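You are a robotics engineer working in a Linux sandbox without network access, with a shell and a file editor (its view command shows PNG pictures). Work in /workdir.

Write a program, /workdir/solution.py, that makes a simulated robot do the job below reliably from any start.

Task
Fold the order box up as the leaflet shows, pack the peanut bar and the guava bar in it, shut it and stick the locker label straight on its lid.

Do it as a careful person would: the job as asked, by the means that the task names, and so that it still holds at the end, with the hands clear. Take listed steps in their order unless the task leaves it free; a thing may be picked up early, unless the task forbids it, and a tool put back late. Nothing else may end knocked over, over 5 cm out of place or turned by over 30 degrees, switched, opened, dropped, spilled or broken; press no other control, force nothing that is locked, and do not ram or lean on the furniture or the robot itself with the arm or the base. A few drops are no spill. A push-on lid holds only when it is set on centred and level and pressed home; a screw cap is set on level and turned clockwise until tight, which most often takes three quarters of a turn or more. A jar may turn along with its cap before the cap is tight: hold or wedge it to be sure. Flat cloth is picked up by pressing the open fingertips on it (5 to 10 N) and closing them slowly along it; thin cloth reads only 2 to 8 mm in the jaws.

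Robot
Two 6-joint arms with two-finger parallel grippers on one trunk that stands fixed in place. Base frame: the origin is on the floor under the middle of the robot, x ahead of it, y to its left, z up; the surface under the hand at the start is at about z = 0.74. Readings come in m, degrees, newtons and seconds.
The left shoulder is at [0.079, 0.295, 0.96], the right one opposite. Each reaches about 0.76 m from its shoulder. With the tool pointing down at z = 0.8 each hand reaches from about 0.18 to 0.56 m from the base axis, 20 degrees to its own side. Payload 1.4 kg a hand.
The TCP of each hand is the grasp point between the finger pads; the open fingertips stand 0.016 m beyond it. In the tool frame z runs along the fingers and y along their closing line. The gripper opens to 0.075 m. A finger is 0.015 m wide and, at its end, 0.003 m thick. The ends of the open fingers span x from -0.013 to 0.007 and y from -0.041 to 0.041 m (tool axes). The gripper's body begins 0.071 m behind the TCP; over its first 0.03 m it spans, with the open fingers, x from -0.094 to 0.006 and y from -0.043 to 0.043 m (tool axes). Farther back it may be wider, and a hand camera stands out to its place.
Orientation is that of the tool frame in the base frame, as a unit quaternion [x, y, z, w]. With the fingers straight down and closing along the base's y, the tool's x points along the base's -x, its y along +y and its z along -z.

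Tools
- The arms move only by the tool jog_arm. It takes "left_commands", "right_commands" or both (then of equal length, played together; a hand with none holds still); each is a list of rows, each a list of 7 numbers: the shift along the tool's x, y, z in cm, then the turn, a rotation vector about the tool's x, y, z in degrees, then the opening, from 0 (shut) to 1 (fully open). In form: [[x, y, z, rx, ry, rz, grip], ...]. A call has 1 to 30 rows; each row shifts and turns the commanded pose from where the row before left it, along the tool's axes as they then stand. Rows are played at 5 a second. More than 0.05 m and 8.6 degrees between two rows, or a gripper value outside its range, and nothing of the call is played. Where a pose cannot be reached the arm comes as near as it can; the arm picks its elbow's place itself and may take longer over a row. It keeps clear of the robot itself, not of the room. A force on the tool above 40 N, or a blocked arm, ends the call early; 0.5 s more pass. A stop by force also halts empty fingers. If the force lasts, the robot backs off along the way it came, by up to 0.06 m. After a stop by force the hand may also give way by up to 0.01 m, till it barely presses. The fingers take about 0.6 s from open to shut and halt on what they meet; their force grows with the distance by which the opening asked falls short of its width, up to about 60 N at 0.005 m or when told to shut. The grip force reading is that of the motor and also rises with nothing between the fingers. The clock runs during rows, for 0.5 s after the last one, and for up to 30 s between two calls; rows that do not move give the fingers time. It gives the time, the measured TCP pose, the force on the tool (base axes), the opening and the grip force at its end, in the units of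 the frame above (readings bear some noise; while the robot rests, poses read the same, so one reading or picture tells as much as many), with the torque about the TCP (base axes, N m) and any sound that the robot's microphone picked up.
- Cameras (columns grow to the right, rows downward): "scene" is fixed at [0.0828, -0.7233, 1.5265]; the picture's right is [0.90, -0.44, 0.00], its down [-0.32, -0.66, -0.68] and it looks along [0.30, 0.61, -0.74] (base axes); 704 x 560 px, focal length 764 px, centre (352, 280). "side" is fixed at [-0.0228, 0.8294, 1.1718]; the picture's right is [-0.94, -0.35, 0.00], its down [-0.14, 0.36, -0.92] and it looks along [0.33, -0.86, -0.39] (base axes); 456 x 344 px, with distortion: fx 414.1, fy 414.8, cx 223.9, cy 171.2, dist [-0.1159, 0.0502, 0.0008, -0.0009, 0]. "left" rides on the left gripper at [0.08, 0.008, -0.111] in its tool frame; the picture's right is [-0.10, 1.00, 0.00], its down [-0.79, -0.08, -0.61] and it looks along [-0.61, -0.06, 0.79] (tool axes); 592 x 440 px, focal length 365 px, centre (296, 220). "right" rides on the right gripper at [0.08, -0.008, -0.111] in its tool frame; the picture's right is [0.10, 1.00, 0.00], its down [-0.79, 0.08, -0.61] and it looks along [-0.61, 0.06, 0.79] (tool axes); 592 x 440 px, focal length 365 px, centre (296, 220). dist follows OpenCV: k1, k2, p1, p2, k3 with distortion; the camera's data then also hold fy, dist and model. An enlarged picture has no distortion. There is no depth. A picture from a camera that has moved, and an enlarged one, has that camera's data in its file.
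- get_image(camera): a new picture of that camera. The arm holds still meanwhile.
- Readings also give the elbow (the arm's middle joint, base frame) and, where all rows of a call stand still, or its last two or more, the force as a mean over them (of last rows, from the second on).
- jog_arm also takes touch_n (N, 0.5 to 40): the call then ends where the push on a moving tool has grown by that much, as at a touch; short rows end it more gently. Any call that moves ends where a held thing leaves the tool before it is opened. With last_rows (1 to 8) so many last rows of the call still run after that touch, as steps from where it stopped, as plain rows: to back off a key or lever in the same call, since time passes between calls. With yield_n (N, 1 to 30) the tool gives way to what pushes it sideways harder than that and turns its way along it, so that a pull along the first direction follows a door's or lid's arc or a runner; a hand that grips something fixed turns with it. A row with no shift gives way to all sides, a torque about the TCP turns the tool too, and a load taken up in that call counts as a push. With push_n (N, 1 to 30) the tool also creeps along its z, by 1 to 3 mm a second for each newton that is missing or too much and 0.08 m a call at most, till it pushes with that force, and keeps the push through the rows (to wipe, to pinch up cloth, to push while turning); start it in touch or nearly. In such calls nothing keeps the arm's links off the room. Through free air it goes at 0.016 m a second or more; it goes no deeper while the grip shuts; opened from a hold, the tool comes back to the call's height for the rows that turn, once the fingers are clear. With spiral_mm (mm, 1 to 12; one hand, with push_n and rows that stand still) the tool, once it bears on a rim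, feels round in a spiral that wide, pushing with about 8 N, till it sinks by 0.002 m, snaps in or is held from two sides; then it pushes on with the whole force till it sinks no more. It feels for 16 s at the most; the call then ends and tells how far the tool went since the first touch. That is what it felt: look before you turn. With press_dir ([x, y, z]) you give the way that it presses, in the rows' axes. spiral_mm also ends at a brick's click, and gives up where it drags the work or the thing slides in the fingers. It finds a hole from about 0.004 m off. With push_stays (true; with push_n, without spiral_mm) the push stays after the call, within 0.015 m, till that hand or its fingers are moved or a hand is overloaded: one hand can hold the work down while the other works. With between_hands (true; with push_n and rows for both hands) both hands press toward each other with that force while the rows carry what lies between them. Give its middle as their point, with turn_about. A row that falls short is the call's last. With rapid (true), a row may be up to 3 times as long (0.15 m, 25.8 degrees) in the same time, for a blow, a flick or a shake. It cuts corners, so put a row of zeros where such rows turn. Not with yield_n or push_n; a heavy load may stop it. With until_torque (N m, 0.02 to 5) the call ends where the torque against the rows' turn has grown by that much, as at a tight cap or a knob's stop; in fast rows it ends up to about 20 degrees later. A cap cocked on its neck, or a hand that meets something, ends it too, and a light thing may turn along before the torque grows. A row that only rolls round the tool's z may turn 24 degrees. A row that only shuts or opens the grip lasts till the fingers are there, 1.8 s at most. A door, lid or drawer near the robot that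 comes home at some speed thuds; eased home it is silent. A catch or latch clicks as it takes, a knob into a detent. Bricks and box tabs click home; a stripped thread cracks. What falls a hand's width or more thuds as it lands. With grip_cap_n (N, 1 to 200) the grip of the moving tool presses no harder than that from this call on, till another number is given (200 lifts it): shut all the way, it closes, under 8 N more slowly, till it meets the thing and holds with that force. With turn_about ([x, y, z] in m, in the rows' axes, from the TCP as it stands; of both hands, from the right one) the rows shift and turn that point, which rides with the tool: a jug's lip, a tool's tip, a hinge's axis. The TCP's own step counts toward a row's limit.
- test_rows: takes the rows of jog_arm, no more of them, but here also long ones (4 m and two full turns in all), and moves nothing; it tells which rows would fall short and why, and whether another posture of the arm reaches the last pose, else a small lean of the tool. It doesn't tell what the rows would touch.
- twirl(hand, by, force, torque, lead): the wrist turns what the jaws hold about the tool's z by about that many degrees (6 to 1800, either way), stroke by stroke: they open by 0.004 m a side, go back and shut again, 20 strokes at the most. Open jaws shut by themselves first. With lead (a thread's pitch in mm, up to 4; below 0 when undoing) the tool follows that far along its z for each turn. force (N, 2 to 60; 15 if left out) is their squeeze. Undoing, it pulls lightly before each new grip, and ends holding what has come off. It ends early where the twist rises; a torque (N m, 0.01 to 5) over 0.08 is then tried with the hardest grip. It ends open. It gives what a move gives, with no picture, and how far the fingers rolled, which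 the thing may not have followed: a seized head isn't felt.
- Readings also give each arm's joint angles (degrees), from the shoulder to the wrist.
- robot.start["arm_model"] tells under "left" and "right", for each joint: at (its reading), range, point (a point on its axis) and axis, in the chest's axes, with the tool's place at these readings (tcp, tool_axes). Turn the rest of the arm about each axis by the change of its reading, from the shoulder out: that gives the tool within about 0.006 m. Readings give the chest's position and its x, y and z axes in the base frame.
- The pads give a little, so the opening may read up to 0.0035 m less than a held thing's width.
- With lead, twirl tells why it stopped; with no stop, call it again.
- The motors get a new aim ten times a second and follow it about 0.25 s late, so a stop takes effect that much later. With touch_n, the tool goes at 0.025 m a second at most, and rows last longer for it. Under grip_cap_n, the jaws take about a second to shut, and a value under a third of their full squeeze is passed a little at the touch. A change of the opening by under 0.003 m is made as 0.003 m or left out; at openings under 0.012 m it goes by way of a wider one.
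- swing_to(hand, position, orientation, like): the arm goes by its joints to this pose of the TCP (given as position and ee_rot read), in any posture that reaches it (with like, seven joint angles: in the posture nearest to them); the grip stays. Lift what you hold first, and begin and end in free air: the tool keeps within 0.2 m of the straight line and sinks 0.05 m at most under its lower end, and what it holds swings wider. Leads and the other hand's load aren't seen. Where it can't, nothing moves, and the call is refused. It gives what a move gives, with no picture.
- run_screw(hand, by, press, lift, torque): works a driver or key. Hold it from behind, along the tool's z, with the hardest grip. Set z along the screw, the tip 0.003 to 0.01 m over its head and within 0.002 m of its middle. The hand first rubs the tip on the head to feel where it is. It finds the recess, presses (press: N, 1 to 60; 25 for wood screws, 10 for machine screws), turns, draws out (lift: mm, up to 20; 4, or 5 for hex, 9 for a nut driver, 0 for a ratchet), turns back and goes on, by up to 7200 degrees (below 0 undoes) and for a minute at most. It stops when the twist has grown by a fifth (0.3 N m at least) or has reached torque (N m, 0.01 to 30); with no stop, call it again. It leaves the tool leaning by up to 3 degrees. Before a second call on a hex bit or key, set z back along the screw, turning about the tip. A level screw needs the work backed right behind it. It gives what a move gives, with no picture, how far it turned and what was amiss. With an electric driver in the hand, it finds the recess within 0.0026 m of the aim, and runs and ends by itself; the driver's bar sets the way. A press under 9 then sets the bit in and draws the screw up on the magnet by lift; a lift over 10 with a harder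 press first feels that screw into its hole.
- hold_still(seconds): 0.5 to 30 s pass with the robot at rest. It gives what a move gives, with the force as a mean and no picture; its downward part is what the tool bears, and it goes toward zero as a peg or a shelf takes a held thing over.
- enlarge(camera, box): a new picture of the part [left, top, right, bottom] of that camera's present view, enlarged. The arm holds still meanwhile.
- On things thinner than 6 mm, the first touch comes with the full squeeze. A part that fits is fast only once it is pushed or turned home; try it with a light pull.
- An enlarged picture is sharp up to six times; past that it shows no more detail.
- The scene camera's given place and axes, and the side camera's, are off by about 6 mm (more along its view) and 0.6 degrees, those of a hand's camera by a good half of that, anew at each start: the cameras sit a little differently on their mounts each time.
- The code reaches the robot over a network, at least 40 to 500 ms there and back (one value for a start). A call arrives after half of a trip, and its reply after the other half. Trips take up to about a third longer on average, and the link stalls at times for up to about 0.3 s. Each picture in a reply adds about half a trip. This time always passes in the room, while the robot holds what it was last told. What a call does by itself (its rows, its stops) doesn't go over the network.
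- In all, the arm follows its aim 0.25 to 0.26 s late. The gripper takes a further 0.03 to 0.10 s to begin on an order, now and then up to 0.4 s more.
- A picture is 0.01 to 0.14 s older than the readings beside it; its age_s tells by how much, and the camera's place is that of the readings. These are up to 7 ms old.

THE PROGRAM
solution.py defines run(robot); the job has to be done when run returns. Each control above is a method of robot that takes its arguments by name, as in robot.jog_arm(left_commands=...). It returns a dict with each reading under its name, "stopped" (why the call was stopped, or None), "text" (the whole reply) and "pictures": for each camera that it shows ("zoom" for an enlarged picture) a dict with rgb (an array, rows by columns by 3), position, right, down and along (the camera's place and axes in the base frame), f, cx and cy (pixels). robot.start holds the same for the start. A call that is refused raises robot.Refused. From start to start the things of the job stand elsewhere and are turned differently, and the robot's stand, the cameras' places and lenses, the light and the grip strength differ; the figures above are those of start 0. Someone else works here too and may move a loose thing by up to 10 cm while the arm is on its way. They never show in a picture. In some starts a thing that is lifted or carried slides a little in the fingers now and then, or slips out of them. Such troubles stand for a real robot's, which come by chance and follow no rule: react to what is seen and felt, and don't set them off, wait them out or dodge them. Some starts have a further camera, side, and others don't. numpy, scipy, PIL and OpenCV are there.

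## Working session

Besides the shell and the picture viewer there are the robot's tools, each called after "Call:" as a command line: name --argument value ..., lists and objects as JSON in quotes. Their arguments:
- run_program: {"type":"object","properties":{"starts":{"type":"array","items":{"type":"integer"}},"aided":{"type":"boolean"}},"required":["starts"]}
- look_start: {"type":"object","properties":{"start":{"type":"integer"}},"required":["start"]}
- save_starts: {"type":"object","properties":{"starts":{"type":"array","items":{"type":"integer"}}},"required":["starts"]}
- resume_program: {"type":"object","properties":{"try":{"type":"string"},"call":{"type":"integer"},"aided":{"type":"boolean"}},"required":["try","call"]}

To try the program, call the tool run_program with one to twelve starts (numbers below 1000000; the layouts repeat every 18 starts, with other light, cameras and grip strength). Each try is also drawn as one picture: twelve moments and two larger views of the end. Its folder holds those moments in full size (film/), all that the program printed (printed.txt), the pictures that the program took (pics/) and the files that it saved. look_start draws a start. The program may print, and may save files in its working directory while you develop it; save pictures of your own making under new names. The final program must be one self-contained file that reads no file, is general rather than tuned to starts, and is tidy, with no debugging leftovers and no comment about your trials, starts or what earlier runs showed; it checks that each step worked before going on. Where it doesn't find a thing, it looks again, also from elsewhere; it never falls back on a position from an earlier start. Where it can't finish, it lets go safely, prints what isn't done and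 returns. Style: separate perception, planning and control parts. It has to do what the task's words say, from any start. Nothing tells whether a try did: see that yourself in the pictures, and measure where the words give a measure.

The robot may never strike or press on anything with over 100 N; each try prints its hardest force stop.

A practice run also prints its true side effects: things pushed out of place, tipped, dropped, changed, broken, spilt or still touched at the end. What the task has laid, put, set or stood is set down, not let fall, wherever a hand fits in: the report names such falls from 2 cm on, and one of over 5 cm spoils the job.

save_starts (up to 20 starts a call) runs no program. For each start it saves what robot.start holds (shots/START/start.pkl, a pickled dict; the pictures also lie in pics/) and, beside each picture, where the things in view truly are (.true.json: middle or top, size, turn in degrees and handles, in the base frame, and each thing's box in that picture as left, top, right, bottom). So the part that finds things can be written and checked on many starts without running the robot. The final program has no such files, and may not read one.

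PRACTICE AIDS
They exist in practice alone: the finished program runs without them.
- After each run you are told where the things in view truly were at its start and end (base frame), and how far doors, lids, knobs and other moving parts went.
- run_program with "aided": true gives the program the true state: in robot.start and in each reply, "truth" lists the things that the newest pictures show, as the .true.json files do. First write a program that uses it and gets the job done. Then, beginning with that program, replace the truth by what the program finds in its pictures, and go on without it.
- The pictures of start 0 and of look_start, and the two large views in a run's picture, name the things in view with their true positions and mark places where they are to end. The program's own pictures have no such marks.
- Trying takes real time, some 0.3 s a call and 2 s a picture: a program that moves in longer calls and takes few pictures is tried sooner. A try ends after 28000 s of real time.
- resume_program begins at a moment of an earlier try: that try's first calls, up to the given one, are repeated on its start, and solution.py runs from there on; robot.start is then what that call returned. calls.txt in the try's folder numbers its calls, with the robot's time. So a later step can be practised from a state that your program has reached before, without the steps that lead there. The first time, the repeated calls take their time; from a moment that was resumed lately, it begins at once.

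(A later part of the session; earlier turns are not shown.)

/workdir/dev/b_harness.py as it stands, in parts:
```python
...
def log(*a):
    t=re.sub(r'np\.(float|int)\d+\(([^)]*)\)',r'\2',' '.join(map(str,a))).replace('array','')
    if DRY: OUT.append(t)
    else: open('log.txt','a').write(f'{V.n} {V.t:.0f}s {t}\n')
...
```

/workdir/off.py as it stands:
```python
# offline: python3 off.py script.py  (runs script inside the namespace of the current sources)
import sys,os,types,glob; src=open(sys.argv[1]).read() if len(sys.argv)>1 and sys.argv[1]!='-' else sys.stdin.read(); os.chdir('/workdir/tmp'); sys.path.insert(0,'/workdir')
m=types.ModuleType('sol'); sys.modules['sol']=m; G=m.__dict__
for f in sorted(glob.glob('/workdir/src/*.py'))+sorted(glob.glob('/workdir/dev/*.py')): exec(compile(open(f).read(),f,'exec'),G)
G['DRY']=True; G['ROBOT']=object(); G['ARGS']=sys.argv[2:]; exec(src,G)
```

Call:
resume_program --try "099_start55" --call 863 --aided true

```text
start 55: the program ran to its end; ended at 1577 s after 67 calls; force stops 0; side effects: none; picture: runs/100_start55/film.png
truly, at the start (base frame, m): order box middle [0.265, 0.152, 0.741], turned -100.0 degrees; peanut bar middle [0.433, 0.394, 0.748], turned -55.0 degrees; order box inside top [0.269, 0.151, 0.743], turned -100.0 degrees; guava bar middle [0.232, 0.493, 0.748], turned -31.0 degrees; locker label middle [0.44, -0.245, 0.815], turned -91.0 degrees; order box right outer wall middle [0.243, 0.032, 0.741], turned to -0.0 degrees (shut 90.0, open 0.0); order box right wall top middle [0.237, 0.0, 0.741], turned to 0.0 degrees (shut 90.0, open 0.0); order box right back ear middle [0.327, 0.024, 0.741], turned to 0.0 degrees (shut 90.0, open 0.0); order box right inner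 wall middle [0.232, -0.032, 0.741], turned to 0.0 degrees (shut 90.0, open 0.0); order box left inner wall middle [0.299, 0.336, 0.741], turned to 0.0 degrees (shut 90.0, open 0.0); order box right front ear middle [0.162, 0.054, 0.741], turned to -0.0 degrees (shut 90.0, open 0.0); order box left wall top middle [0.293, 0.304, 0.741], turned to 0.0 degrees (shut 90.0, open 0.0); order box back wall middle [0.35, 0.137, 0.741], turned to -0.0 degrees (shut 90.0, open 0.0); order box left outer wall middle [0.287, 0.273, 0.741], turned to -0.0 degrees (shut 90.0, open 0.0); order box front wall middle [0.181, 0.167, 0.741], turned to 0.0 degrees (shut 90.0, open 0.0); order box right lid wing middle [0.414, 0.02, 0.741], turned to 0.0 degrees (shut 90.0, open 0.0)
truly, at the end (base frame, m): order box middle [0.361, 0.103, 0.741], turned -90.0 degrees; peanut bar middle [0.363, 0.073, 0.751], turned -90.0 degrees; order box inside top [0.365, 0.103, 0.743], turned -90.0 degrees; guava bar middle [0.36, 0.137, 0.751], turned -91.0 degrees; locker label middle [0.44, -0.245, 0.815], turned -91.0 degrees; order box left wall top middle [0.361, 0.193, 0.8], turned to 87.4 degrees (shut 90.0, open 0.0); order box left front ear middle [0.329, 0.194, 0.77], turned to 89.5 degrees (shut 90.0, open 0.0); order box left outer wall middle [0.361, 0.197, 0.771], turned to 89.5 degrees (shut 90.0, open 0.0); order box left lid wing middle [0.362, 0.183, 0.776], turned to 96.5 degrees (shut 90.0, open 0.0); order box left inner wall middle [0.361, 0.19, 0.771], turned to 91.9 degrees (shut 90.0, open 0.0); label feeder middle [0.5, -0.246, 0.777], turned -91.0 degrees; order box left back ear middle [0.392, 0.193, 0.769], turned to 89.5 degrees (shut 90.0, open 0.0); order box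 front wall middle [0.304, 0.104, 0.77], turned to 89.1 degrees (shut 90.0, open 0.0); order box tuck flap middle [0.307, 0.104, 0.769], turned to 88.5 degrees (shut 90.0, open 0.0); order box lid middle [0.361, 0.103, 0.797], turned to 91.1 degrees (shut 90.0, open 0.0); order box right wall top middle [0.36, 0.013, 0.8], turned to 88.5 degrees (shut 90.0, open 0.0)
truly, parts that move: order box right outer wall turns from 90 (shut) to 0 (open) degrees: -0 at the start, -0 to 90.4 on the way, 89.5 at the end; order box right wall top turns from 90 (shut) to 0 (open) degrees: 0 at the start, -0.3 to 98.7 on the way, 88.5 at the end; order box right back ear turns from 90 (shut) to 0 (open) degrees: 0 at the start, -27.8 to 145.9 on the way, 89.5 at the end; order box right inner wall turns from 90 (shut) to 0 (open) degrees: 0 at the start, 0 to 109.3 on the way, 90.8 at the end; order box left inner wall turns from 90 (shut) to 0 (open) degrees: 0 at the start, 0 to 109.4 on the way, 91.9 at the end; order box right front ear turns from 90 (shut) to 0 (open) degrees: -0 at the start, -39.1 to 152.4 on the way, 89.5 at the end; order box left wall top turns from 90 (shut) to 0 (open) degrees: 0 at the start, -0.4 to 90.9 on the way, 87.4 at the end; order box back wall turns from 90 (shut) to 0 (open) degrees: -0 at the start, -0 to 147.8 on the way, 91.3 at the end
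```

Call:
resume_program --try "099_start55" --call 668 --aided true

```text
start 55: the program ran to its end; ended at 1273 s after 57 calls; force stops 0; side effects: none; picture: runs/101_start55/film.png
truly, at the start (base frame, m): order box middle [0.265, 0.152, 0.741], turned -100.0 degrees; peanut bar middle [0.433, 0.394, 0.748], turned -55.0 degrees; order box inside top [0.269, 0.151, 0.743], turned -100.0 degrees; guava bar middle [0.232, 0.493, 0.748], turned -31.0 degrees; locker label middle [0.44, -0.245, 0.815], turned -91.0 degrees; order box right outer wall middle [0.243, 0.032, 0.741], turned to -0.0 degrees (shut 90.0, open 0.0); order box right wall top middle [0.237, 0.0, 0.741], turned to 0.0 degrees (shut 90.0, open 0.0); order box right back ear middle [0.327, 0.024, 0.741], turned to 0.0 degrees (shut 90.0, open 0.0); order box right inner wall middle [0.232, -0.032, 0.741], turned to 0.0 degrees (shut 90.0, open 0.0); order box left inner wall middle [0.299, 0.336, 0.741], turned to 0.0 degrees (shut 90.0, open 0.0); order box right front ear middle [0.162, 0.054, 0.741], turned to -0.0 degrees (shut 90.0, open 0.0); order box left wall top middle [0.293, 0.304, 0.741], turned to 0.0 degrees (shut 90.0, open 0.0); order box back wall middle [0.35, 0.137, 0.741], turned to -0.0 degrees (shut 90.0, open 0.0); order box left outer wall middle [0.287, 0.273, 0.741], turned to -0.0 degrees (shut 90.0, open 0.0); order box front wall middle [0.181, 0.167, 0.741], turned to 0.0 degrees (shut 90.0, open 0.0); order box right lid wing middle [0.414, 0.02, 0.741], turned to 0.0 degrees (shut 90.0, open 0.0)
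truly, at the end (base frame, m): order box middle [0.365, 0.103, 0.741], turned -95.0 degrees; peanut bar middle [0.365, 0.074, 0.751], turned -95.0 degrees; order box inside top [0.369, 0.103, 0.743], turned -95.0 degrees; guava bar middle [0.366, 0.138, 0.751], turned -96.0 degrees; locker label middle [0.44, -0.245, 0.815], turned -91.0 degrees; order box left wall top middle [0.373, 0.193, 0.8], turned to 87.5 degrees (shut 90.0, open 0.0); order box left front ear middle [0.342, 0.196, 0.769], turned to 89.5 degrees (shut 90.0, open 0.0); order box left lid wing middle [0.419, 0.2, 0.855], turned to 21.8 degrees (shut 90.0, open 0.0); order box left outer wall middle [0.374, 0.196, 0.771], turned to 89.5 degrees (shut 90.0, open 0.0); order box left inner wall middle [0.373, 0.189, 0.771], turned to 91.8 degrees (shut 90.0, open 0.0); order box tuck flap middle [0.391, 0.101, 0.916], turned to 71.0 degrees (shut 90.0, open 0.0); label feeder middle [0.5, -0.246, 0.777], turned -91.0 degrees; order box front wall middle [0.309, 0.109, 0.77], turned to 90.3 degrees (shut 90.0, open 0.0); order box left back ear middle [0.404, 0.19, 0.769], turned to 89.5 degrees (shut 90.0, open 0.0); order box right lid wing middle [0.408, -0.004, 0.855], turned to 0.1 degrees (shut 90.0, open 0.0); order box lid middle [0.418, 0.098, 0.854], turned to 1.5 degrees (shut 90.0, open 0.0)
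truly, parts that move: order box right outer wall turns from 90 (shut) to 0 (open) degrees: -0 at the start, -0 to 90.4 on the way, 89.5 at the end; order box right wall top turns from 90 (shut) to 0 (open) degrees: 0 at the start, -0.3 to 98.7 on the way, 88.5 at the end; order box right back ear turns from 90 (shut) to 0 (open) degrees: 0 at the start, -27.8 to 145.9 on the way, 89.5 at the end; order box right inner wall turns from 90 (shut) to 0 (open) degrees: 0 at the start, 0 to 109.3 on the way, 90.8 at the end; order box left inner wall turns from 90 (shut) to 0 (open) degrees: 0 at the start, 0 to 109.4 on the way, 91.8 at the end; order box right front ear turns from 90 (shut) to 0 (open) degrees: -0 at the start, -39.1 to 152.4 on the way, 89.5 at the end; order box left wall top turns from 90 (shut) to 0 (open) degrees: 0 at the start, -0.4 to 90.9 on the way, 87.5 at the end; order box back wall turns from 90 (shut) to 0 (open) degrees: -0 at the start, -0 to 147.8 on the way, 91 at the end
```

Call:
resume_program --try "099_start57" --call 209 --aided true

```text
start 57: the program ran to its end; ended at 408 s after 29 calls; force stops 1, the hardest at 40 N; side effects: ob box is still touched; ob box left front ear is still touched; picture: runs/102_start57/film.png
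truly, at the start (base frame, m): order box middle [0.367, 0.088, 0.741], turned -108.0 degrees; peanut bar middle [0.354, 0.493, 0.748], turned 53.0 degrees; order box inside top [0.371, 0.087, 0.743], turned -108.0 degrees; guava bar middle [0.563, 0.324, 0.748], turned -10.0 degrees; locker label middle [0.464, -0.288, 0.815], turned -52.0 degrees; order box right front ear middle [0.252, 0.004, 0.741], turned to -0.0 degrees (shut 90.0, open 0.0); order box right wall top middle [0.32, -0.06, 0.741], turned to 0.0 degrees (shut 90.0, open 0.0); order box right outer wall middle [0.33, -0.029, 0.741], turned to -0.0 degrees (shut 90.0, open 0.0); order box right inner wall middle [0.31, -0.09, 0.741], turned to 0.0 degrees (shut 90.0, open 0.0); order box left inner wall middle [0.424, 0.265, 0.741], turned to 0.0 degrees (shut 90.0, open 0.0); order box left front ear middle [0.322, 0.223, 0.741], turned to -0.0 degrees (shut 90.0, open 0.0); order box left wall top middle [0.415, 0.235, 0.741], turned to 0.0 degrees (shut 90.0, open 0.0); order box right back ear middle [0.412, -0.047, 0.741], turned to 0.0 degrees (shut 90.0, open 0.0); order box front wall middle [0.286, 0.114, 0.741], turned to 0.0 degrees (shut 90.0, open 0.0); order box left outer wall middle [0.405, 0.204, 0.741], turned to -0.0 degrees (shut 90.0, open 0.0); order box back wall middle [0.449, 0.062, 0.741], turned to -0.0 degrees (shut 90.0, open 0.0)
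truly, at the end (base frame, m): order box middle [0.376, 0.06, 0.741], turned -97.0 degrees; peanut bar middle [0.354, 0.493, 0.748], turned 53.0 degrees; order box inside top [0.38, 0.06, 0.743], turned -97.0 degrees; guava bar middle [0.563, 0.324, 0.748], turned -10.0 degrees; locker label middle [0.464, -0.288, 0.815], turned -52.0 degrees; order box left front ear middle [0.35, 0.173, 0.769], turned to 39.0 degrees (shut 90.0, open 0.0); order box left outer wall middle [0.391, 0.182, 0.741], turned to -0.0 degrees (shut 90.0, open 0.0); order box right outer wall middle [0.361, -0.062, 0.742], turned to 0.7 degrees (shut 90.0, open 0.0); order box left wall top middle [0.395, 0.214, 0.742], turned to 1.0 degrees (shut 90.0, open 0.0); order box right front ear middle [0.302, -0.046, 0.769], turned to -12.9 degrees (shut 90.0, open 0.0); order box front wall middle [0.321, 0.067, 0.77], turned to 91.9 degrees (shut 90.0, open 0.0); order box left inner wall middle [0.399, 0.245, 0.742], turned to 0.5 degrees (shut 90.0, open 0.0); order box left back ear middle [0.423, 0.145, 0.773], turned to 89.8 degrees (shut 90.0, open 0.0); order box back wall middle [0.437, 0.053, 0.77], turned to 80.3 degrees (shut 90.0, open 0.0); order box right back ear middle [0.436, -0.059, 0.767], turned to -30.4 degrees (shut 90.0, open 0.0); order box right wall top middle [0.357, -0.094, 0.742], turned to -0.2 degrees (shut 90.0, open 0.0)
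truly, parts that move: order box right front ear turns from 90 (shut) to 0 (open) degrees: -0 at the start, -27.5 to 0.5 on the way, -12.9 at the end; order box right wall top turns from 90 (shut) to 0 (open) degrees: 0 at the start, -0.2 to 0 on the way, -0.2 at the end; order box right outer wall turns from 90 (shut) to 0 (open) degrees: -0 at the start, -0 to 2.3 on the way, 0.7 at the end; order box right inner wall turns from 90 (shut) to 0 (open) degrees: 0 at the start, 0 to 0.2 on the way, 0.2 at the end; order box left inner wall turns from 90 (shut) to 0 (open) degrees: 0 at the start, 0 to 1.9 on the way, 0.5 at the end; order box left front ear turns from 90 (shut) to 0 (open) degrees: -0 at the start, -27.5 to 40.3 on the way, 39 at the end; order box left wall top turns from 90 (shut) to 0 (open) degrees: 0 at the start, -0.2 to 2.4 on the way, 1 at the end; order box right back ear turns from 90 (shut) to 0 (open) degrees: 0 at the start, -56 to 0.1 on the way, -30.4 at the end
```

```bash
cd /workdir; for d in $(ls -d runs/10*); do echo $d; cut -d' ' -f3- $d/log.txt | sed 's/^ *//' | cut -c1-130; done
```

```text
runs/100_start55
resumed ('099_55', 19, 20) 1515.8
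== 19 shutting the lid (real 0 cpu 2)
# lid_shuts L 25 c0.2 
0 lid=0 tuck=70 back=89 tip 56,26,213 e -1,-2,-0 f 0.5,-0.2,0.1 o55 B-1.3,0.1,-0.6 t0
1 lid=0 tuck=70 back=89 tip 55,26,193 e -1,-2,-0 f 0.4,-0.2,-0.0 o55 B-1.3,0.1,-0.6 t0
2 lid=3 tuck=92 back=89 tip 45,26,170 e -6,-2,-1 f 0.7,0.1,-3.0 o45 B-1.3,0.1,-0.6 t0
3 lid=4 tuck=113 back=89 tip 39,26,158 e -7,-2,-1 f 0.9,-0.8,-5.0 o32 B-1.3,0.1,-0.6 t0
4 lid=3 tuck=126 back=89 tip 41,26,151 e -3,-2,2 f 1.5,0.2,0.2 o29 B-1.3,0.1,-0.6 t0
5 lid=9 tuck=129 front=90 back=90 tip 29,27,145 e 9,-1,8 f 2.1,0.8,1.6 o30 B-1.1,-0.0,-0.1 t0
6 lid=15 tuck=133 front=90 back=91 tip 17,26,133 e 12,-2,9 f 0.9,0.1,0.7 o34 B-1.1,-0.0,-0.1 t0
7 lid=29 tuck=134 front=90 back=91 tip 3,26,115 e 11,-3,8 f 1.0,0.4,-0.3 o37 B-1.1,-0.0,-0.1 t0
8 lid=52 tuck=132 front=90 back=91 tip -16,25,94 e 1,-3,3 f 0.9,-0.7,-1.2 o37 B-1.3,-0.0,-0.1 t0
9 lid=70 tuck=130 front=90 back=91 tip -25,24,74 e -2,-4,1 f 5.1,-1.8,-7.8 o37 B-2.1,0.2,-0.1 t0
look 0.89 lid=70 tuck=130
0 lid=67 tuck=111 front=90 back=91 tip -24,25,81 e 15,-3,8 f -1.9,-0.0,-1.6 o46 B-0.8,0.1,0.3 t0
1 lid=66 tuck=104 front=90 back=91 tip -31,24,82 e 19,-4,6 f -2.3,-0.3,-1.9 o65 B-2.1,0.1,1.0 t0
2 lid=75 tuck=101 front=90 back=91 tip -37,24,78 e 14,-5,3 f -1.6,0.1,-1.6 o65 B-2.1,0.1,1.0 t0
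3 lid=88 tuck=92 front=89 back=91 tip -40,24,64 e 13,-4,3 f -1.3,0.2,-2.9 o65 B-2.1,0.1,1.0 t0
4 lid=91 tuck=88 front=89 back=91 tip -40,24,60 e 13,-4,0 f -1.2,0.6,-7.9 o64 B-2.1,0.1,1.0 t0
5 lid=91 tuck=88 front=89 back=91 tip -42,24,62 e 11,-5,-0 f -1.3,0.9,2.0 o65 B-2.1,0.1,1.0 t0
6 lid=91 tuck=88 front=89 back=91 tip -51,27,113 e 2,-1,1 f 0.0,-0.1,-0.6 o65 B-2.9,0.3,0.8 t0
look 0.86 box 380,108,0.2 back=92? lid=91(!85) tuck=88(!124)
STOPPED
FINAL label 79,-348,73 yaw -1 tilt 0 lw=96 lt=87
end real 114 cpu 6 pics 415
runs/101_start55
resumed ('099_55', 17, 18) 1203.7
== 17 left wing (real 0 cpu 1)
# wing_folds L (0, 18) c2.2  margin4 | hold R 38 c0.0 
look 0.84 lw=-3?
look 0.82 lw=0
0 lw=0 back=89 tip 86,154,121 e 0,-2,1 f 0.1,0.3,-0.0 o0 B-0.8,0.0,0.1 t0
1 lw=0 back=89 tip 86,114,102 e 0,-1,2 f 0.1,-0.1,-0.3 o0 B-0.7,-0.0,0.1 t0
2 lw=0 tip 72,115,105 e 1,-1,4 f 0.1,-0.4,-1.0 o0 B-0.6,0.0,0.1 t0
3 lw=13 tip 43,114,102 e -5,-2,2 f -1.7,0.7,1.8 o0 B-0.6,0.0,0.2 t1
4 lw=21 tip 37,112,102 e -0,-1,2 f -1.5,-1.4,0.7 o0 B-0.9,0.4,0.5 t1
5 lw=29 tip 33,109,101 e 5,2,1 f -0.5,-1.2,1.8 o0 B-0.9,0.4,0.5 t1
6 lw=31 tip 33,106,101 e 12,10,1 f -1.1,-0.2,5.2 o0 B-0.9,0.4,0.5 t1
7 lw=32 tip 37,94,106 e 16,11,4 f -1.6,-0.8,4.5 o0 B-0.9,0.4,0.5 t1
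8 lw=33 lid=13 tip 41,82,107 e 16,13,4 f -1.6,-4.0,1.9 o0 B-0.9,0.4,0.5 t1
9 lw=38 lid=12 tip 47,73,106 e 14,14,3 f -0.5,-9.4,-0.6 o0 B-0.7,-0.6,-0.4 t0
10 lw=41 lid=14 tip 56,60,104 e 11,9,1 f -2.1,-6.2,-1.5 o0 B0.1,-2.3,-1.3 t0
11 lw=38 lid=11 tip 52,65,111 e 20,4,8 f -4.0,0.5,-0.4 o0 B-1.2,-1.4,-0.4 t2
12 lw=34 lid=11 tip 43,76,113 e 19,1,10 f -3.7,0.7,-0.3 o0 B-4.1,1.3,1.6 t2
13 lw=30 tip 39,90,112 e 15,-1,9 f -2.8,0.9,-0.6 o0 B-3.9,1.3,1.2 t1
14 lw=29 tip 33,106,105 e 9,1,2 f -1.2,0.2,0.2 o0 B-3.9,1.5,1.1 t0
15 lw=22 back=91 tip 25,145,122 e 1,1,-1 f -0.2,-0.1,0.0 o0 B-3.9,1.6,1.1 t0
look 0.84 box 384,109,-4.8 back=91? lw=22
EXC Failure("it didn't hold") [('attempt', 2388), ('expect', 2339)]
end real 172 cpu 4 pics 325
runs/102_start57
resumed ('099_57', 5, 6) 375.6
== 5 left front ear (real 0 cpu 1)
# ear_folds L (0, 0) c0.4  | hold R (0, -60, 1.5, 90) c0.2 
0 lfe=-13 front=82 tip -97,150,57 e -2,0,-0 f 0.3,-0.1,-0.2 o0 B0.2,0.1,0.1 t0
1 lfe=-13 front=82 tip -97,115,21 e -1,0,-1 f -0.0,0.5,1.5 o0 B0.2,0.1,0.1 t0
2 lfe=-12 front=82 tip -82,117,24 e 2,-1,1 f 0.3,-0.3,-1.6 o0 B0.2,0.1,0.1 t0
3 lfe=11 front=88 tip -58,122,26 e 9,-3,3 f 1.9,-0.7,1.3 o0 B0.2,0.1,0.1 t0
4 lfe=21 front=94 tip -47,123,24 e 0,1,1 f 1.5,-0.4,0.3 o0 B0.2,0.1,0.1 t0
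5 lfe=28 front=95 tip -42,122,23 e -6,6,0 f 2.9,-3.5,-5.2 o0 B0.2,0.1,0.1 t0
6 lfe=29 front=95 tip -42,123,22 e -14,17,0 f 5.5,-8.4,-13.3 o0 B0.2,0.1,0.1 t0
7 lfe=30 front=98 tip -41,122,23 e -15,26,1 f 7.0,-14.2,-19.7 o0 B0.4,0.1,-0.1 t0
>> stopped in row 2 (right hand): the force on the tool passed its limit at 40 N (the readings are from after the
regain left -8,24,-3 
regain right 2,-4,2 
FAIL a move ended early: stopped in row 2 (right hand): the force on the tool passed its limit at 40 N (the readings are from afte
EXC Failure('a move ended early: stopped in row 2 (right hand): the force on the tool passed its limit at 40 N (the readings are f
end real 48 cpu 1 pics 134
```

```bash
cd /workdir; sed -n '505,514p' runs/099_start60/calls.txt | cut -c1-400; ls runs/102_start57 runs/102_start57/pics | head -40; grep -n "stopped" runs/102_start57/calls.txt | cut -c1-600; grep -h "FAIL" runs/102_start57/log.txt
```

```text
505 936.1 s jog_arm
506 936.3 s enlarge
507 936.8 s enlarge
508 937.1 s enlarge
509 943.3 s jog_arm
510 946.3 s jog_arm
511 955.1 s hold_still
512 958.2 s jog_arm
513 959.8 s swing_to
514 960.7 s swing_to
runs/102_start57:
calls.txt
ck_5.pkl
film
film.png
log.txt
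looks.pkl
pics
printed.txt
solution.py

runs/102_start57/pics:
241_zoom.json
241_zoom.png
243_zoom.json
243_zoom.png
244_zoom.json
244_zoom.png
245_zoom.json
245_zoom.png
249_zoom.json
249_zoom.png
250_zoom.json
250_zoom.png
251_zoom.json
251_zoom.png
253_zoom.json
253_zoom.png
256_zoom.json
256_zoom.png
258_zoom.json
258_zoom.png
260_zoom.json
260_zoom.png
262_zoom.json
262_zoom.png
264_zoom.json
264_zoom.png
267_zoom.json
267_zoom.png
238 408s   FAIL a move ended early: stopped in row 2 (right hand): the force on the tool passed its limit at 40 N (the readings are from after the stop); the commanded pose is now the measured one ['fold_ear', 'make', 'lead', 'follow', '_play']
```

```bash
cd /workdir; cat src/d_plan.py
```

```text
# ==============================================================================================
# PLANNING: the room that arms and things take up, and the choice among ways to make a move
# ==============================================================================================

def chain_of_balls(a, b, count):
    return np.linspace(a, b, count) / 1000


FINGER_BALLS = np.vstack([chain_of_balls((3, 1.5, 12, 3), (0, 3, -10, 6), 3),
                          chain_of_balls((-3, 1.5, 12, 3), (-17, 3, -11, 6), 3),
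                          chain_of_balls((-2, 5, -22, 8), (-7, 12, -52, 13), 3),
                          chain_of_balls((-22, 5, -23, 8), (-42, 10, -52, 13), 3),
                          chain_of_balls((-25, 12, -54, 13), (-80, 8, -62, 12), 3)])
HAND_BALLS = np.vstack([chain_of_balls((x, -30, -77, 17), (x, 30, -77, 17), 3) for x in (-80, -44, -9)]
                       + [chain_of_balls((-44, 0, -105, 32), (-44, 0, -180, 32), 4),
                          chain_of_balls((-80, 0, -100, 15), (-80, 0, -100, 15), 1),
                          chain_of_balls((0, 0, -122, 9), (65, 0, -122, 9), 5)])
CAMERA_BALL = np.array([0.088, 0.009, -0.122, 0.019])
LINK_BALLS = {3: np.vstack([chain_of_balls((74, 0, 58, 34), (74, 0, 76, 34), 2),
                            chain_of_balls((7, 0, 0, 50), (52, 0, 70, 32), 3)]),
              2: chain_of_balls((58, 0, 59, 36), (247, 0, 64, 46), 6),
              1: chain_of_balls((0, 0, 140, 45), (-10, 0, 305, 80), 4)}
FINGERS = 2 * len(FINGER_BALLS)  # the first balls of an arm cover its fingers,
FINGER_ENDS = 12  # and the first of those the fingers' ends
HAND = FINGERS + len(HAND_BALLS) + 1


def arm_balls(chain, q, opening):
    """The middles and radii of balls that cover an arm, for any number of postures."""
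    frames = chain.frames(q)
    mirror = np.tile([[1, 1, 1, 1], [1, -1, 1, 1]], (len(FINGER_BALLS), 1))
    hand = np.vstack([np.repeat(FINGER_BALLS, 2, axis=0) * mirror, HAND_BALLS, CAMERA_BALL * [1, SIGN[chain.side], 1, 1]])
    spread = np.zeros((HAND, 3))
    spread[:FINGERS, 1] = mirror[:, 1] / 2
    middles = [apply(frames[-1] @ TIP_TO_TCP, hand[:, :3] + np.asarray(opening)[..., None, None] * spread)]
    middles += [apply(frames[link], balls[:, :3]) for link, balls in LINK_BALLS.items()]
    radii = np.concatenate([hand[:, 3]] + [balls[:, 3] for balls in LINK_BALLS.values()])
    return np.concatenate(middles, axis=-2).astype(np.float32), radii.astype(np.float32)


def ball_gaps(a, b):
    """For each posture in a, the least room between its balls and any of those in b."""
    here, there = a[0].reshape(-1, 3), b[0].reshape(-1, 3)
    squares = (here ** 2).sum(1)[:, None] + (there ** 2).sum(1) - 2 * here @ there.T
    room = (np.sqrt(np.abs(squares)) - np.resize(b[1], len(there))).min(axis=1)
    return (room.reshape(a[0].shape[:-1]) - a[1]).min(axis=-1)


SHELF = Block(pose(p=(SHELF_FRONT - 0.12, 0.0, SHELF_TOP - 0.1)), np.array([0.12, 0.49, 0.1]), 0.03, 6.0)
SHOULDERS = {side: Block(pose(p=ARM_BASE[side] + [0.01, 0, -0.01]), np.array([0.05, 0.05, 0.06]), 0.03, 6.0)
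             for side in SIDES}
ARM_BERTH = 0.035
TOO_CRAMPED = 20.0  # the cost from which on a move isn't made
LEAST_ROOM = 0.008  # nearer to itself than this, the robot cuts a move short


def panel_block(name, frame):
    outline = PANELS[name].outline
    low, high = outline.min(axis=0), outline.max(axis=0)
    if name.endswith("wing"):
        low = low + [0.015, 0, 0]
    weight = {"ear": 0.7, "tuck": 1.0, "wing": 4.0}.get(name.split()[-1], 1.5)
    return Block(frame @ pose(p=(low + high) / 2), (high - low) / 2 + [0, 0, CARD / 2], 0.012, weight)


def crowding(room, berth):
    return np.maximum(0, 1 - room / berth) ** 2


@dataclass
class Step:
    """A waypoint of the fingertips."""
    tip: np.ndarray
    opening: float = 0.0
    push: np.ndarray = field(default_factory=lambda: np.zeros(3))  # the force that they exert there
    angles: dict = field(default_factory=dict)  # the creases that have moved by then
    pace: float = 0.008  # the way covered in one row
    exact: bool = False  # whether the arm is trimmed onto this step before it goes on
    dwell: float = 0.0  # the seconds for which it then waits, so that a crease sets
    tracked: bool = False  # whether what the load takes from this step is made up in the next
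    squeeze: float = 0.0  # if given, the fingers take their opening at rest, and from then on grip no harder than this
    check: bool = False  # whether the move goes on from here only once the outcome has been checked
    box: np.ndarray = None  # where the box is by then, if it is taken along


@dataclass
class Move:
    side: str
    steps: list
    cost: float = 0.0
    note: object = None
    pinches: list = None  # the panels between the fingers of a hand that holds the box


class Planner:
    def __init__(self, world, arms):
        self.world, self.arms = world, arms
        self.random = np.random.default_rng(0)
        self.setbacks = []  # the side and note of each move that has failed at the present stage

    def obstacles(self, step):
        world = self.world
        blocks = dict(world.blocks(), shelf=SHELF)
        if world.box is not None:
            frames = panel_frames({**world.angles, **step.angles}, world.box if step.box is None else step.box)
            blocks.update({name: panel_block(name, frame) for name, frame in frames.items()})
        return blocks

    def gaps(self, balls, step, touched):
        """The room that each posture leaves to each obstacle at a step. Fingers may meet the touched ones,
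        and their ends may come close to whatever lies flat."""
        gaps = {"table": (balls[0][..., FINGER_ENDS:, 2] - balls[1][FINGER_ENDS:]).min(axis=-1) - TABLE}
        blocks = {"table": Block(np.eye(4), np.zeros(3), 0.012)}
        for name, block in self.obstacles(step).items():
            flat = block.frame[2, 3] + np.abs(block.frame[2, :3]) @ block.half < TABLE + 0.006
            if not flat:
                blocks[name] = block
                gaps[name] = block.gaps(balls)[..., FINGER_ENDS if touched is None else FINGERS * (name in touched):].min(axis=-1)
        return gaps, blocks

    def as_read(self, side, q, pushes=None):
        """The joint angles that the robot reads in true postures, or that it is asked for to push there."""
        lead = 0.0 if pushes is None else np.einsum("...i,...ij", pushes, AS_BUILT[side].give(q))
        return q - self.arms[side].model.offsets + lead

    def own_room(self, side, q, openings, pushes=None):
        """The room between each posture and the robot's stand, as the robot itself reckons it."""
        balls = arm_balls(AS_BUILT[side], self.as_read(side, q, pushes), openings)
        return np.minimum(SHELF.gaps(balls).min(axis=-1), SHOULDERS[side].gaps(balls)[..., :HAND].min(axis=-1))

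    def costs(self, side, tips, openings, pushes, steps, touched):
        """How cramped each row of tip poses is, apart from the other arm; and its joint angles."""
        chain = self.arms[side].chain
        q = chain.inverse(tips)
        margin = np.minimum(joint_margin(self.as_read(side, q)), joint_margin(self.as_read(side, q, pushes)) + 3).min(axis=1)
        steady = np.nan_to_num(np.abs(np.diff(q, axis=1, prepend=q[:, :1]))).max(axis=(1, 2)) < 120
        able = np.flatnonzero((margin > 0) & steady)
        costs = np.full(len(tips), np.inf)
        if len(able):
            openings = np.broadcast_to(openings, q.shape[:2])[able]
            middles, radii = arm_balls(chain, q[able], openings)
            worst = {}
            for i, step in enumerate(steps):
                gaps, blocks = self.gaps((middles[:, min(i, middles.shape[1] - 1)], radii), step, touched)
                for name, block in blocks.items():
                    worst[name] = np.maximum(worst.get(name, 0), block.weight * crowding(gaps[name], block.berth))
            own = self.own_room(side, q[able], openings, pushes[able]).min(axis=1)
            total = sum(worst.values()) + 1.5 * crowding(margin[able], 12.0) + 6 * crowding(own, 0.025)
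            costs[able] = np.where(own > LEAST_ROOM, total, np.inf)
        return costs, q

    def ranked(self, moves, touched):
        """The moves that can be made, cheapest first, each with its joint angles."""
        found = []
        for side in SIDES:
            own = [move for move in moves if move.side == side]
            if own:
                tips = np.array([[step.tip for step in move.steps] for move in own])
                openings = np.array([[step.opening for step in move.steps] for move in own])
                pushes = np.array([[step.push for step in move.steps] for move in own])
                costs, q = self.costs(side, tips, openings, pushes, own[0].steps, touched)
                costs += [self.setbacks.count((side, move.note)) for move in own]
                found += [(replace(m, cost=m.cost + c), j) for m, c, j in zip(own, costs, q) if np.isfinite(c)]
        if not found:
            raise Failure("no arm reaches there")
        return sorted(found, key=lambda entry: entry[0].cost)

    def between_arms(self, side, q, openings, other_q, other_openings, pushes=None, other_pushes=None, berth=ARM_BERTH):
        """The cost of each posture of one arm beside all the given postures of the other."""
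        other = OTHER[side]
        true = ball_gaps(arm_balls(self.arms[side].chain, q, openings),
                         arm_balls(self.arms[other].chain, other_q, other_openings))
        read = ball_gaps(arm_balls(AS_BUILT[side], self.as_read(side, q), openings),
                         arm_balls(AS_BUILT[other], self.as_read(other, other_q), other_openings))
        if pushes is not None:
            read = np.minimum(read, ball_gaps(arm_balls(AS_BUILT[side], self.as_read(side, q, pushes), openings),
                                              arm_balls(AS_BUILT[other], self.as_read(other, other_q, other_pushes), other_openings)))
        return 6 * crowding(np.minimum(true, read), berth) + 20 * (read < LEAST_ROOM)

    def best(self, moves, touched, limit=TOO_CRAMPED):
        move = self.ranked(moves, touched)[0][0]
        if move.cost > limit:
            raise Failure("there is no room for the hand")
        return move

    def least_cost(self, moves, touched):
        try:
            return self.ranked(moves, touched)[0][0].cost
        except Failure:
            return np.inf

    def best_beside(self, moves, touched, other, berth=ARM_BERTH):
        """The best move that keeps clear of the other hand's."""
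        other_q = self.arms[other.side].chain.inverse(np.array([step.tip for step in other.steps]))

        def cost(entry):
            (move, q), pair = entry, (entry[0], other)
            openings, pushes = ([np.array([getattr(step, part) for step in m.steps]) for m in pair] for part in ("opening", "push"))
            return move.cost + self.between_arms(move.side, q, openings[0], other_q, openings[1], *pushes, berth).max()

        return min(self.ranked(moves, touched)[:45], key=cost)[0]

    def best_with_hold(self, moves, touched, holds):
        """The best move together with a way for the other hand to hold the box down meanwhile."""
        ranked, best = self.ranked(moves, touched), None
        for side in SIDES:
            own = [entry for entry in ranked if entry[0].side == side][:25]
            options = [hold for hold in holds if hold.side != side]
            if not own or not options or own[0][0].cost > ranked[0][0].cost + 3:
                continue
            states = options[0].steps[-1:] + [step for step in own[0][0].steps if step.angles and step.box is None]
            tips = np.array([hold.steps[-1].tip for hold in options])
            spans = np.array([hold.steps[-1].opening for hold in options])
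            pushes = np.array([[hold.steps[-1].push] for hold in options])
            costs, q = self.costs(OTHER[side], tips[:, None], spans[:, None], pushes, states, options[0].pinches)
            costs += [hold.cost for hold in options]
            fair = np.argsort(costs)[:min(150, np.isfinite(costs).sum())]
            for move, joints in own:
                if not len(fair) or (best and move.cost + costs[fair[0]] >= best[0]):
                    break
                twist = np.max([np.abs(np.cross(s.tip[:3, 3] - tips[fair, :3, 3], s.push)[:, 2]) for s in move.steps], 0)
                total = move.cost + costs[fair] + (twist / (0.35 + 3 * spans[fair])) ** 4 + self.between_arms(
                    OTHER[side], q[fair, 0], spans[fair], joints, np.array([step.opening for step in move.steps]),
                    options[0].steps[-1].push, np.array([step.push for step in move.steps]))
                if best is None or total.min() < best[0]:
                    best = (total.min(), move, options[fair[total.argmin()]])
        if best is None or best[0] > TOO_CRAMPED:
            raise Failure("the box can't be held there")
        return replace(best[1], cost=best[0]), best[2]

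    def way(self, side, goal, opening, load=None):
        """Tip poses that lead through free air from where the arm is aimed to the goal."""
        arm, other = self.arms[side], self.arms[OTHER[side]]
        ends = arm.chain.inverse(np.array([arm.aim, goal]))
        if np.isnan(ends).any():
            raise Failure("out of the arm's reach")
        s = np.linspace(0, 1, 25)[:, None]
        bends = np.hstack([6.75 * s * (1 - s) ** 2, 6.75 * s ** 2 * (1 - s)])
        straight = arm.chain.forward(ends[0] + s * (ends[1] - ends[0]))
        length = np.linalg.norm(np.diff(straight[:, :3, 3], axis=0), axis=1).sum()
        best, reach = (np.inf, np.zeros((2, 3)), None), min(0.06, 0.01 + length / 3)
        detours = np.array([[Z * a, Z * b] for a, b in ((0, 0), (1, 1), (2, 0.3), (0.3, 2), (2, 2))]) * reach * 0.6
        for tolerated in [0.4] * 4 + [2.0] * 8:
            q = arm.chain.inverse(shifted(straight, bends @ detours))
            for detour, path in zip(detours, q):
                cost = 4 * np.linalg.norm(detour, axis=1).sum()
                if cost < best[0] and joint_margin(self.as_read(side, path[2:-2])).min() > -2:
                    cost += self._way_cost(side, path[1:-1], opening, other, load)
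                    best = min(best, (cost, detour, path), key=lambda entry: entry[0])
            if best[0] - 4 * np.linalg.norm(best[1], axis=1).sum() < tolerated:
                break
            detours = best[1] + reach * self.random.normal(size=(14, 2, 3)) * 0.7
        if best[2] is None:
            raise Failure("no free way for the arm")
        return best[2], best[0]

    def _way_cost(self, side, path, opening, other, load):
        chain = self.arms[side].chain
        balls = arm_balls(chain, path, opening)
        if load is not None:
            balls = (np.concatenate([balls[0], apply(chain.forward(path), load[:, :3])], axis=1),
                     np.concatenate([balls[1], load[:, 3]]))
        gaps, blocks = self.gaps(balls, Step(None), ())
        gaps["table"] = balls[0][..., 2].min(axis=-1) - TABLE - 0.012
        costs = sum(2 * block.weight * crowding(gaps[name], block.berth + 0.006) for name, block in blocks.items())
        costs += 10 * crowding(self.own_room(side, path, opening), 0.03)
        return (costs + self.between_arms(side, path, opening, other.true_joints, other.opening)).sum() / 2
```

```bash
cd /workdir; cat > tmp/rolls.py <<'E'
import glob,pickle,re
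for d in sorted(sum([glob.glob(f'/workdir/runs/{r}_start*') for r in ARGS],[])):
    try: L=pickle.load(open(d+'/looks.pkl','rb'))['looks']
    except Exception as e: continue
    ev=[(int(l.split()[0]),'ROLL'+l.split('side_rolls')[1].split(' c')[0] if 'side_rolls' in l else 'PRESS' if 'top_presses' in l else 'CLICK') for l in open(d+'/log.txt') if '# side_rolls' in l or '# top_presses' in l or 'click,' in l]
    for r in L:
        if r['stage'] in(12,13):
            s='left' if r['stage']==12 else 'right'; A=r['true'][1]
            if A.get(s+' inner',0)>30: ev.append((r['n']-.5,'/'.join('%.1f'%A[n] if n in A else '?' for n in (s+' outer',s+' top',s+' inner'))+'('+','.join('%.0f'%A[n] if n in A else '?' for n in ('front','back'))+')'))
    o=[e for _,e in sorted(ev)]; o=[e for i,e in enumerate(o) if i==0 or e[:14]!=o[i-1][:14]]
    if o: print(d[14:],' '.join(o).replace(', ',','))
E
python3 off.py tmp/rolls.py 088 091 092 094 097 099
```

```text
088_start0 ROLL L (-1,24,0) 89.6/78.5/100.7(?,?) PRESS 89.6/78.6/100.5(87,88) CLICK 89.5/89.4/89.9(88,88) ROLL R (1,24,-10) 89.6/78.0/101.1(?,?) PRESS 89.6/78.1/101.1(88,88) CLICK 89.5/88.9/90.4(89,89)
088_start12 ROLL L (-1,24,-10) 89.6/78.1/101.0(?,?) PRESS 89.6/78.3/100.9(88,89) CLICK 89.5/89.3/90.0(88,89) ROLL R (1,24,-10) CLICK 89.6/82.1/97.1(?,?) PRESS 89.6/82.1/97.1(89,90) 89.5/90.4/88.9(89,90)
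088_start17 ROLL L (-1,24,-10) 66.1/30.3/67.7(?,?) 52.5/29.1/64.4(84,?) ?/29.1/64.4(84,74) ?/29.1/64.4(86,74) ?/?/66.2(86,83) ROLL L (-1,24,-10) ?/29.1/65.5(86,87) 24.4/24.5/57.4(?,?) ?/?/57.4(88,86) ROLL L (-1,24,-10) 24.4/24.5/57.4(88,89) 24.2/24.1/56.1(?,?)
088_start6 ROLL L (-1,24,-10) 89.6/77.9/101.2(?,?) PRESS 89.6/78.0/101.1(88,90) CLICK 89.5/89.2/90.1(88,90) ROLL R (1,24,-10) 89.6/78.0/101.1(?,?) PRESS 89.6/78.3/100.8(88,90) CLICK 89.5/89.1/90.2(89,90)
088_start7 ROLL L (-1,24,0) CLICK 89.6/81.3/97.9(?,?) PRESS 89.6/81.3/97.9(88,88) 89.5/89.3/90.0(88,88) ROLL R (1,24,-10) CLICK 89.6/80.9/98.3(89,?) PRESS 89.6/80.9/98.3(89,89) 89.5/90.8/88.5(89,89)
088_start8 ROLL L (-1,24,-10) CLICK 89.6/81.3/97.9(?,?) PRESS 89.6/81.3/97.9(88,89) 89.5/89.0/90.3(88,89) ROLL R (1,24,-10) CLICK 89.6/81.1/98.1(?,?) PRESS 89.6/81.1/98.1(89,89) 89.5/88.7/90.6(89,89)
097_start36 ROLL L (-1,24,0,45) 89.9/69.4/109.2(?,?) ROLL L (-1,24,0,45) ?/?/109.2(87,88) ?/69.4/109.1(87,88) CLICK 89.6/80.6/98.6(?,?) PRESS 89.6/80.6/98.6(88,88) 89.5/89.1/90.2(88,88) ROLL R (1,24,-10,34)
097_start39 ROLL L (-1,24,-10,45) CLICK 89.6/81.5/97.8(?,?) PRESS 89.6/81.5/97.8(88,88) 89.5/89.0/90.3(88,88) ROLL R (1,24,-10,34) 89.6/78.3/100.8(?,?) PRESS 89.6/78.7/100.5(88,88) CLICK 89.5/88.9/90.3(89,89)
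099_start55 ROLL L (-1,24,-10,45) 89.7/74.9/104.1(89,?) PRESS 89.7/74.9/104.1(89,86) CLICK 89.5/89.6/89.6(89,?) ROLL R (1,24,-10,45) PRESS 89.6/78.5/100.6(89,88) CLICK
099_start57 ROLL L (-1,24,-10,45) 89.8/70.4/108.5(?,?) PRESS 89.8/70.4/108.5(87,83) CLICK 89.5/88.3/90.9(?,?) ROLL R (1,24,-10,45) CLICK PRESS 89.6/81.6/97.6(89,89)
099_start58 ROLL L (-1,24,-10,45) CLICK 89.6/81.0/98.2(?,?) PRESS 89.6/81.0/98.2(88,88) 89.5/89.7/89.5(?,?) ROLL R (1,24,-10,45) 89.7/69.8/106.9(?,?) PRESS 89.7/69.8/106.9(88,88) 89.6/70.1/106.5(?,?) ROLL R (1,24,-10,45) 89.6/69.9/106.4(88,88) 89.6/79.8/99.3(?,?) PRESS 89.6/79.8/99.3(88,88) CLICK 89.5/88.6/90.7(?,?)
099_start60 ROLL L (-1,24,-10,45) 52.0/57.6/59.9(?,?) ROLL L (-1,24,-10,34) ?/57.6/59.9(90,87) 31.5/81.1/101.0(?,?) 34.4/83.5/98.3(?,?) ROLL L (-1,24,-10,45) 34.4/83.5/98.0(88,88) 31.3/80.8/101.0(?,?)
099_start65 ROLL L (-1,24,-10,45) CLICK 89.6/81.1/98.1(?,?) PRESS 89.6/81.1/98.1(88,90) 89.5/90.3/89.0(?,?) ROLL R (1,24,-10,34) CLICK 89.6/80.5/98.7(?,?) PRESS 89.6/80.5/98.7(89,90)
099_start70 ROLL L (-1,24,-10,45) 89.8/69.5/109.0(?,?) PRESS 89.8/69.5/109.0(88,87) 89.8/69.7/108.6(?,?) ROLL L (-1,24,-10,45) ?/?/108.6(88,87) ?/69.5/108.7(88,87) 89.8/69.5/108.9(?,?) PRESS 89.8/69.5/108.9(88,87) 89.8/69.8/108.5(?,?) ROLL L (-1,24,-10,45) ?/?/108.5(88,87) ?/69.5/108.7(88,87)
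```

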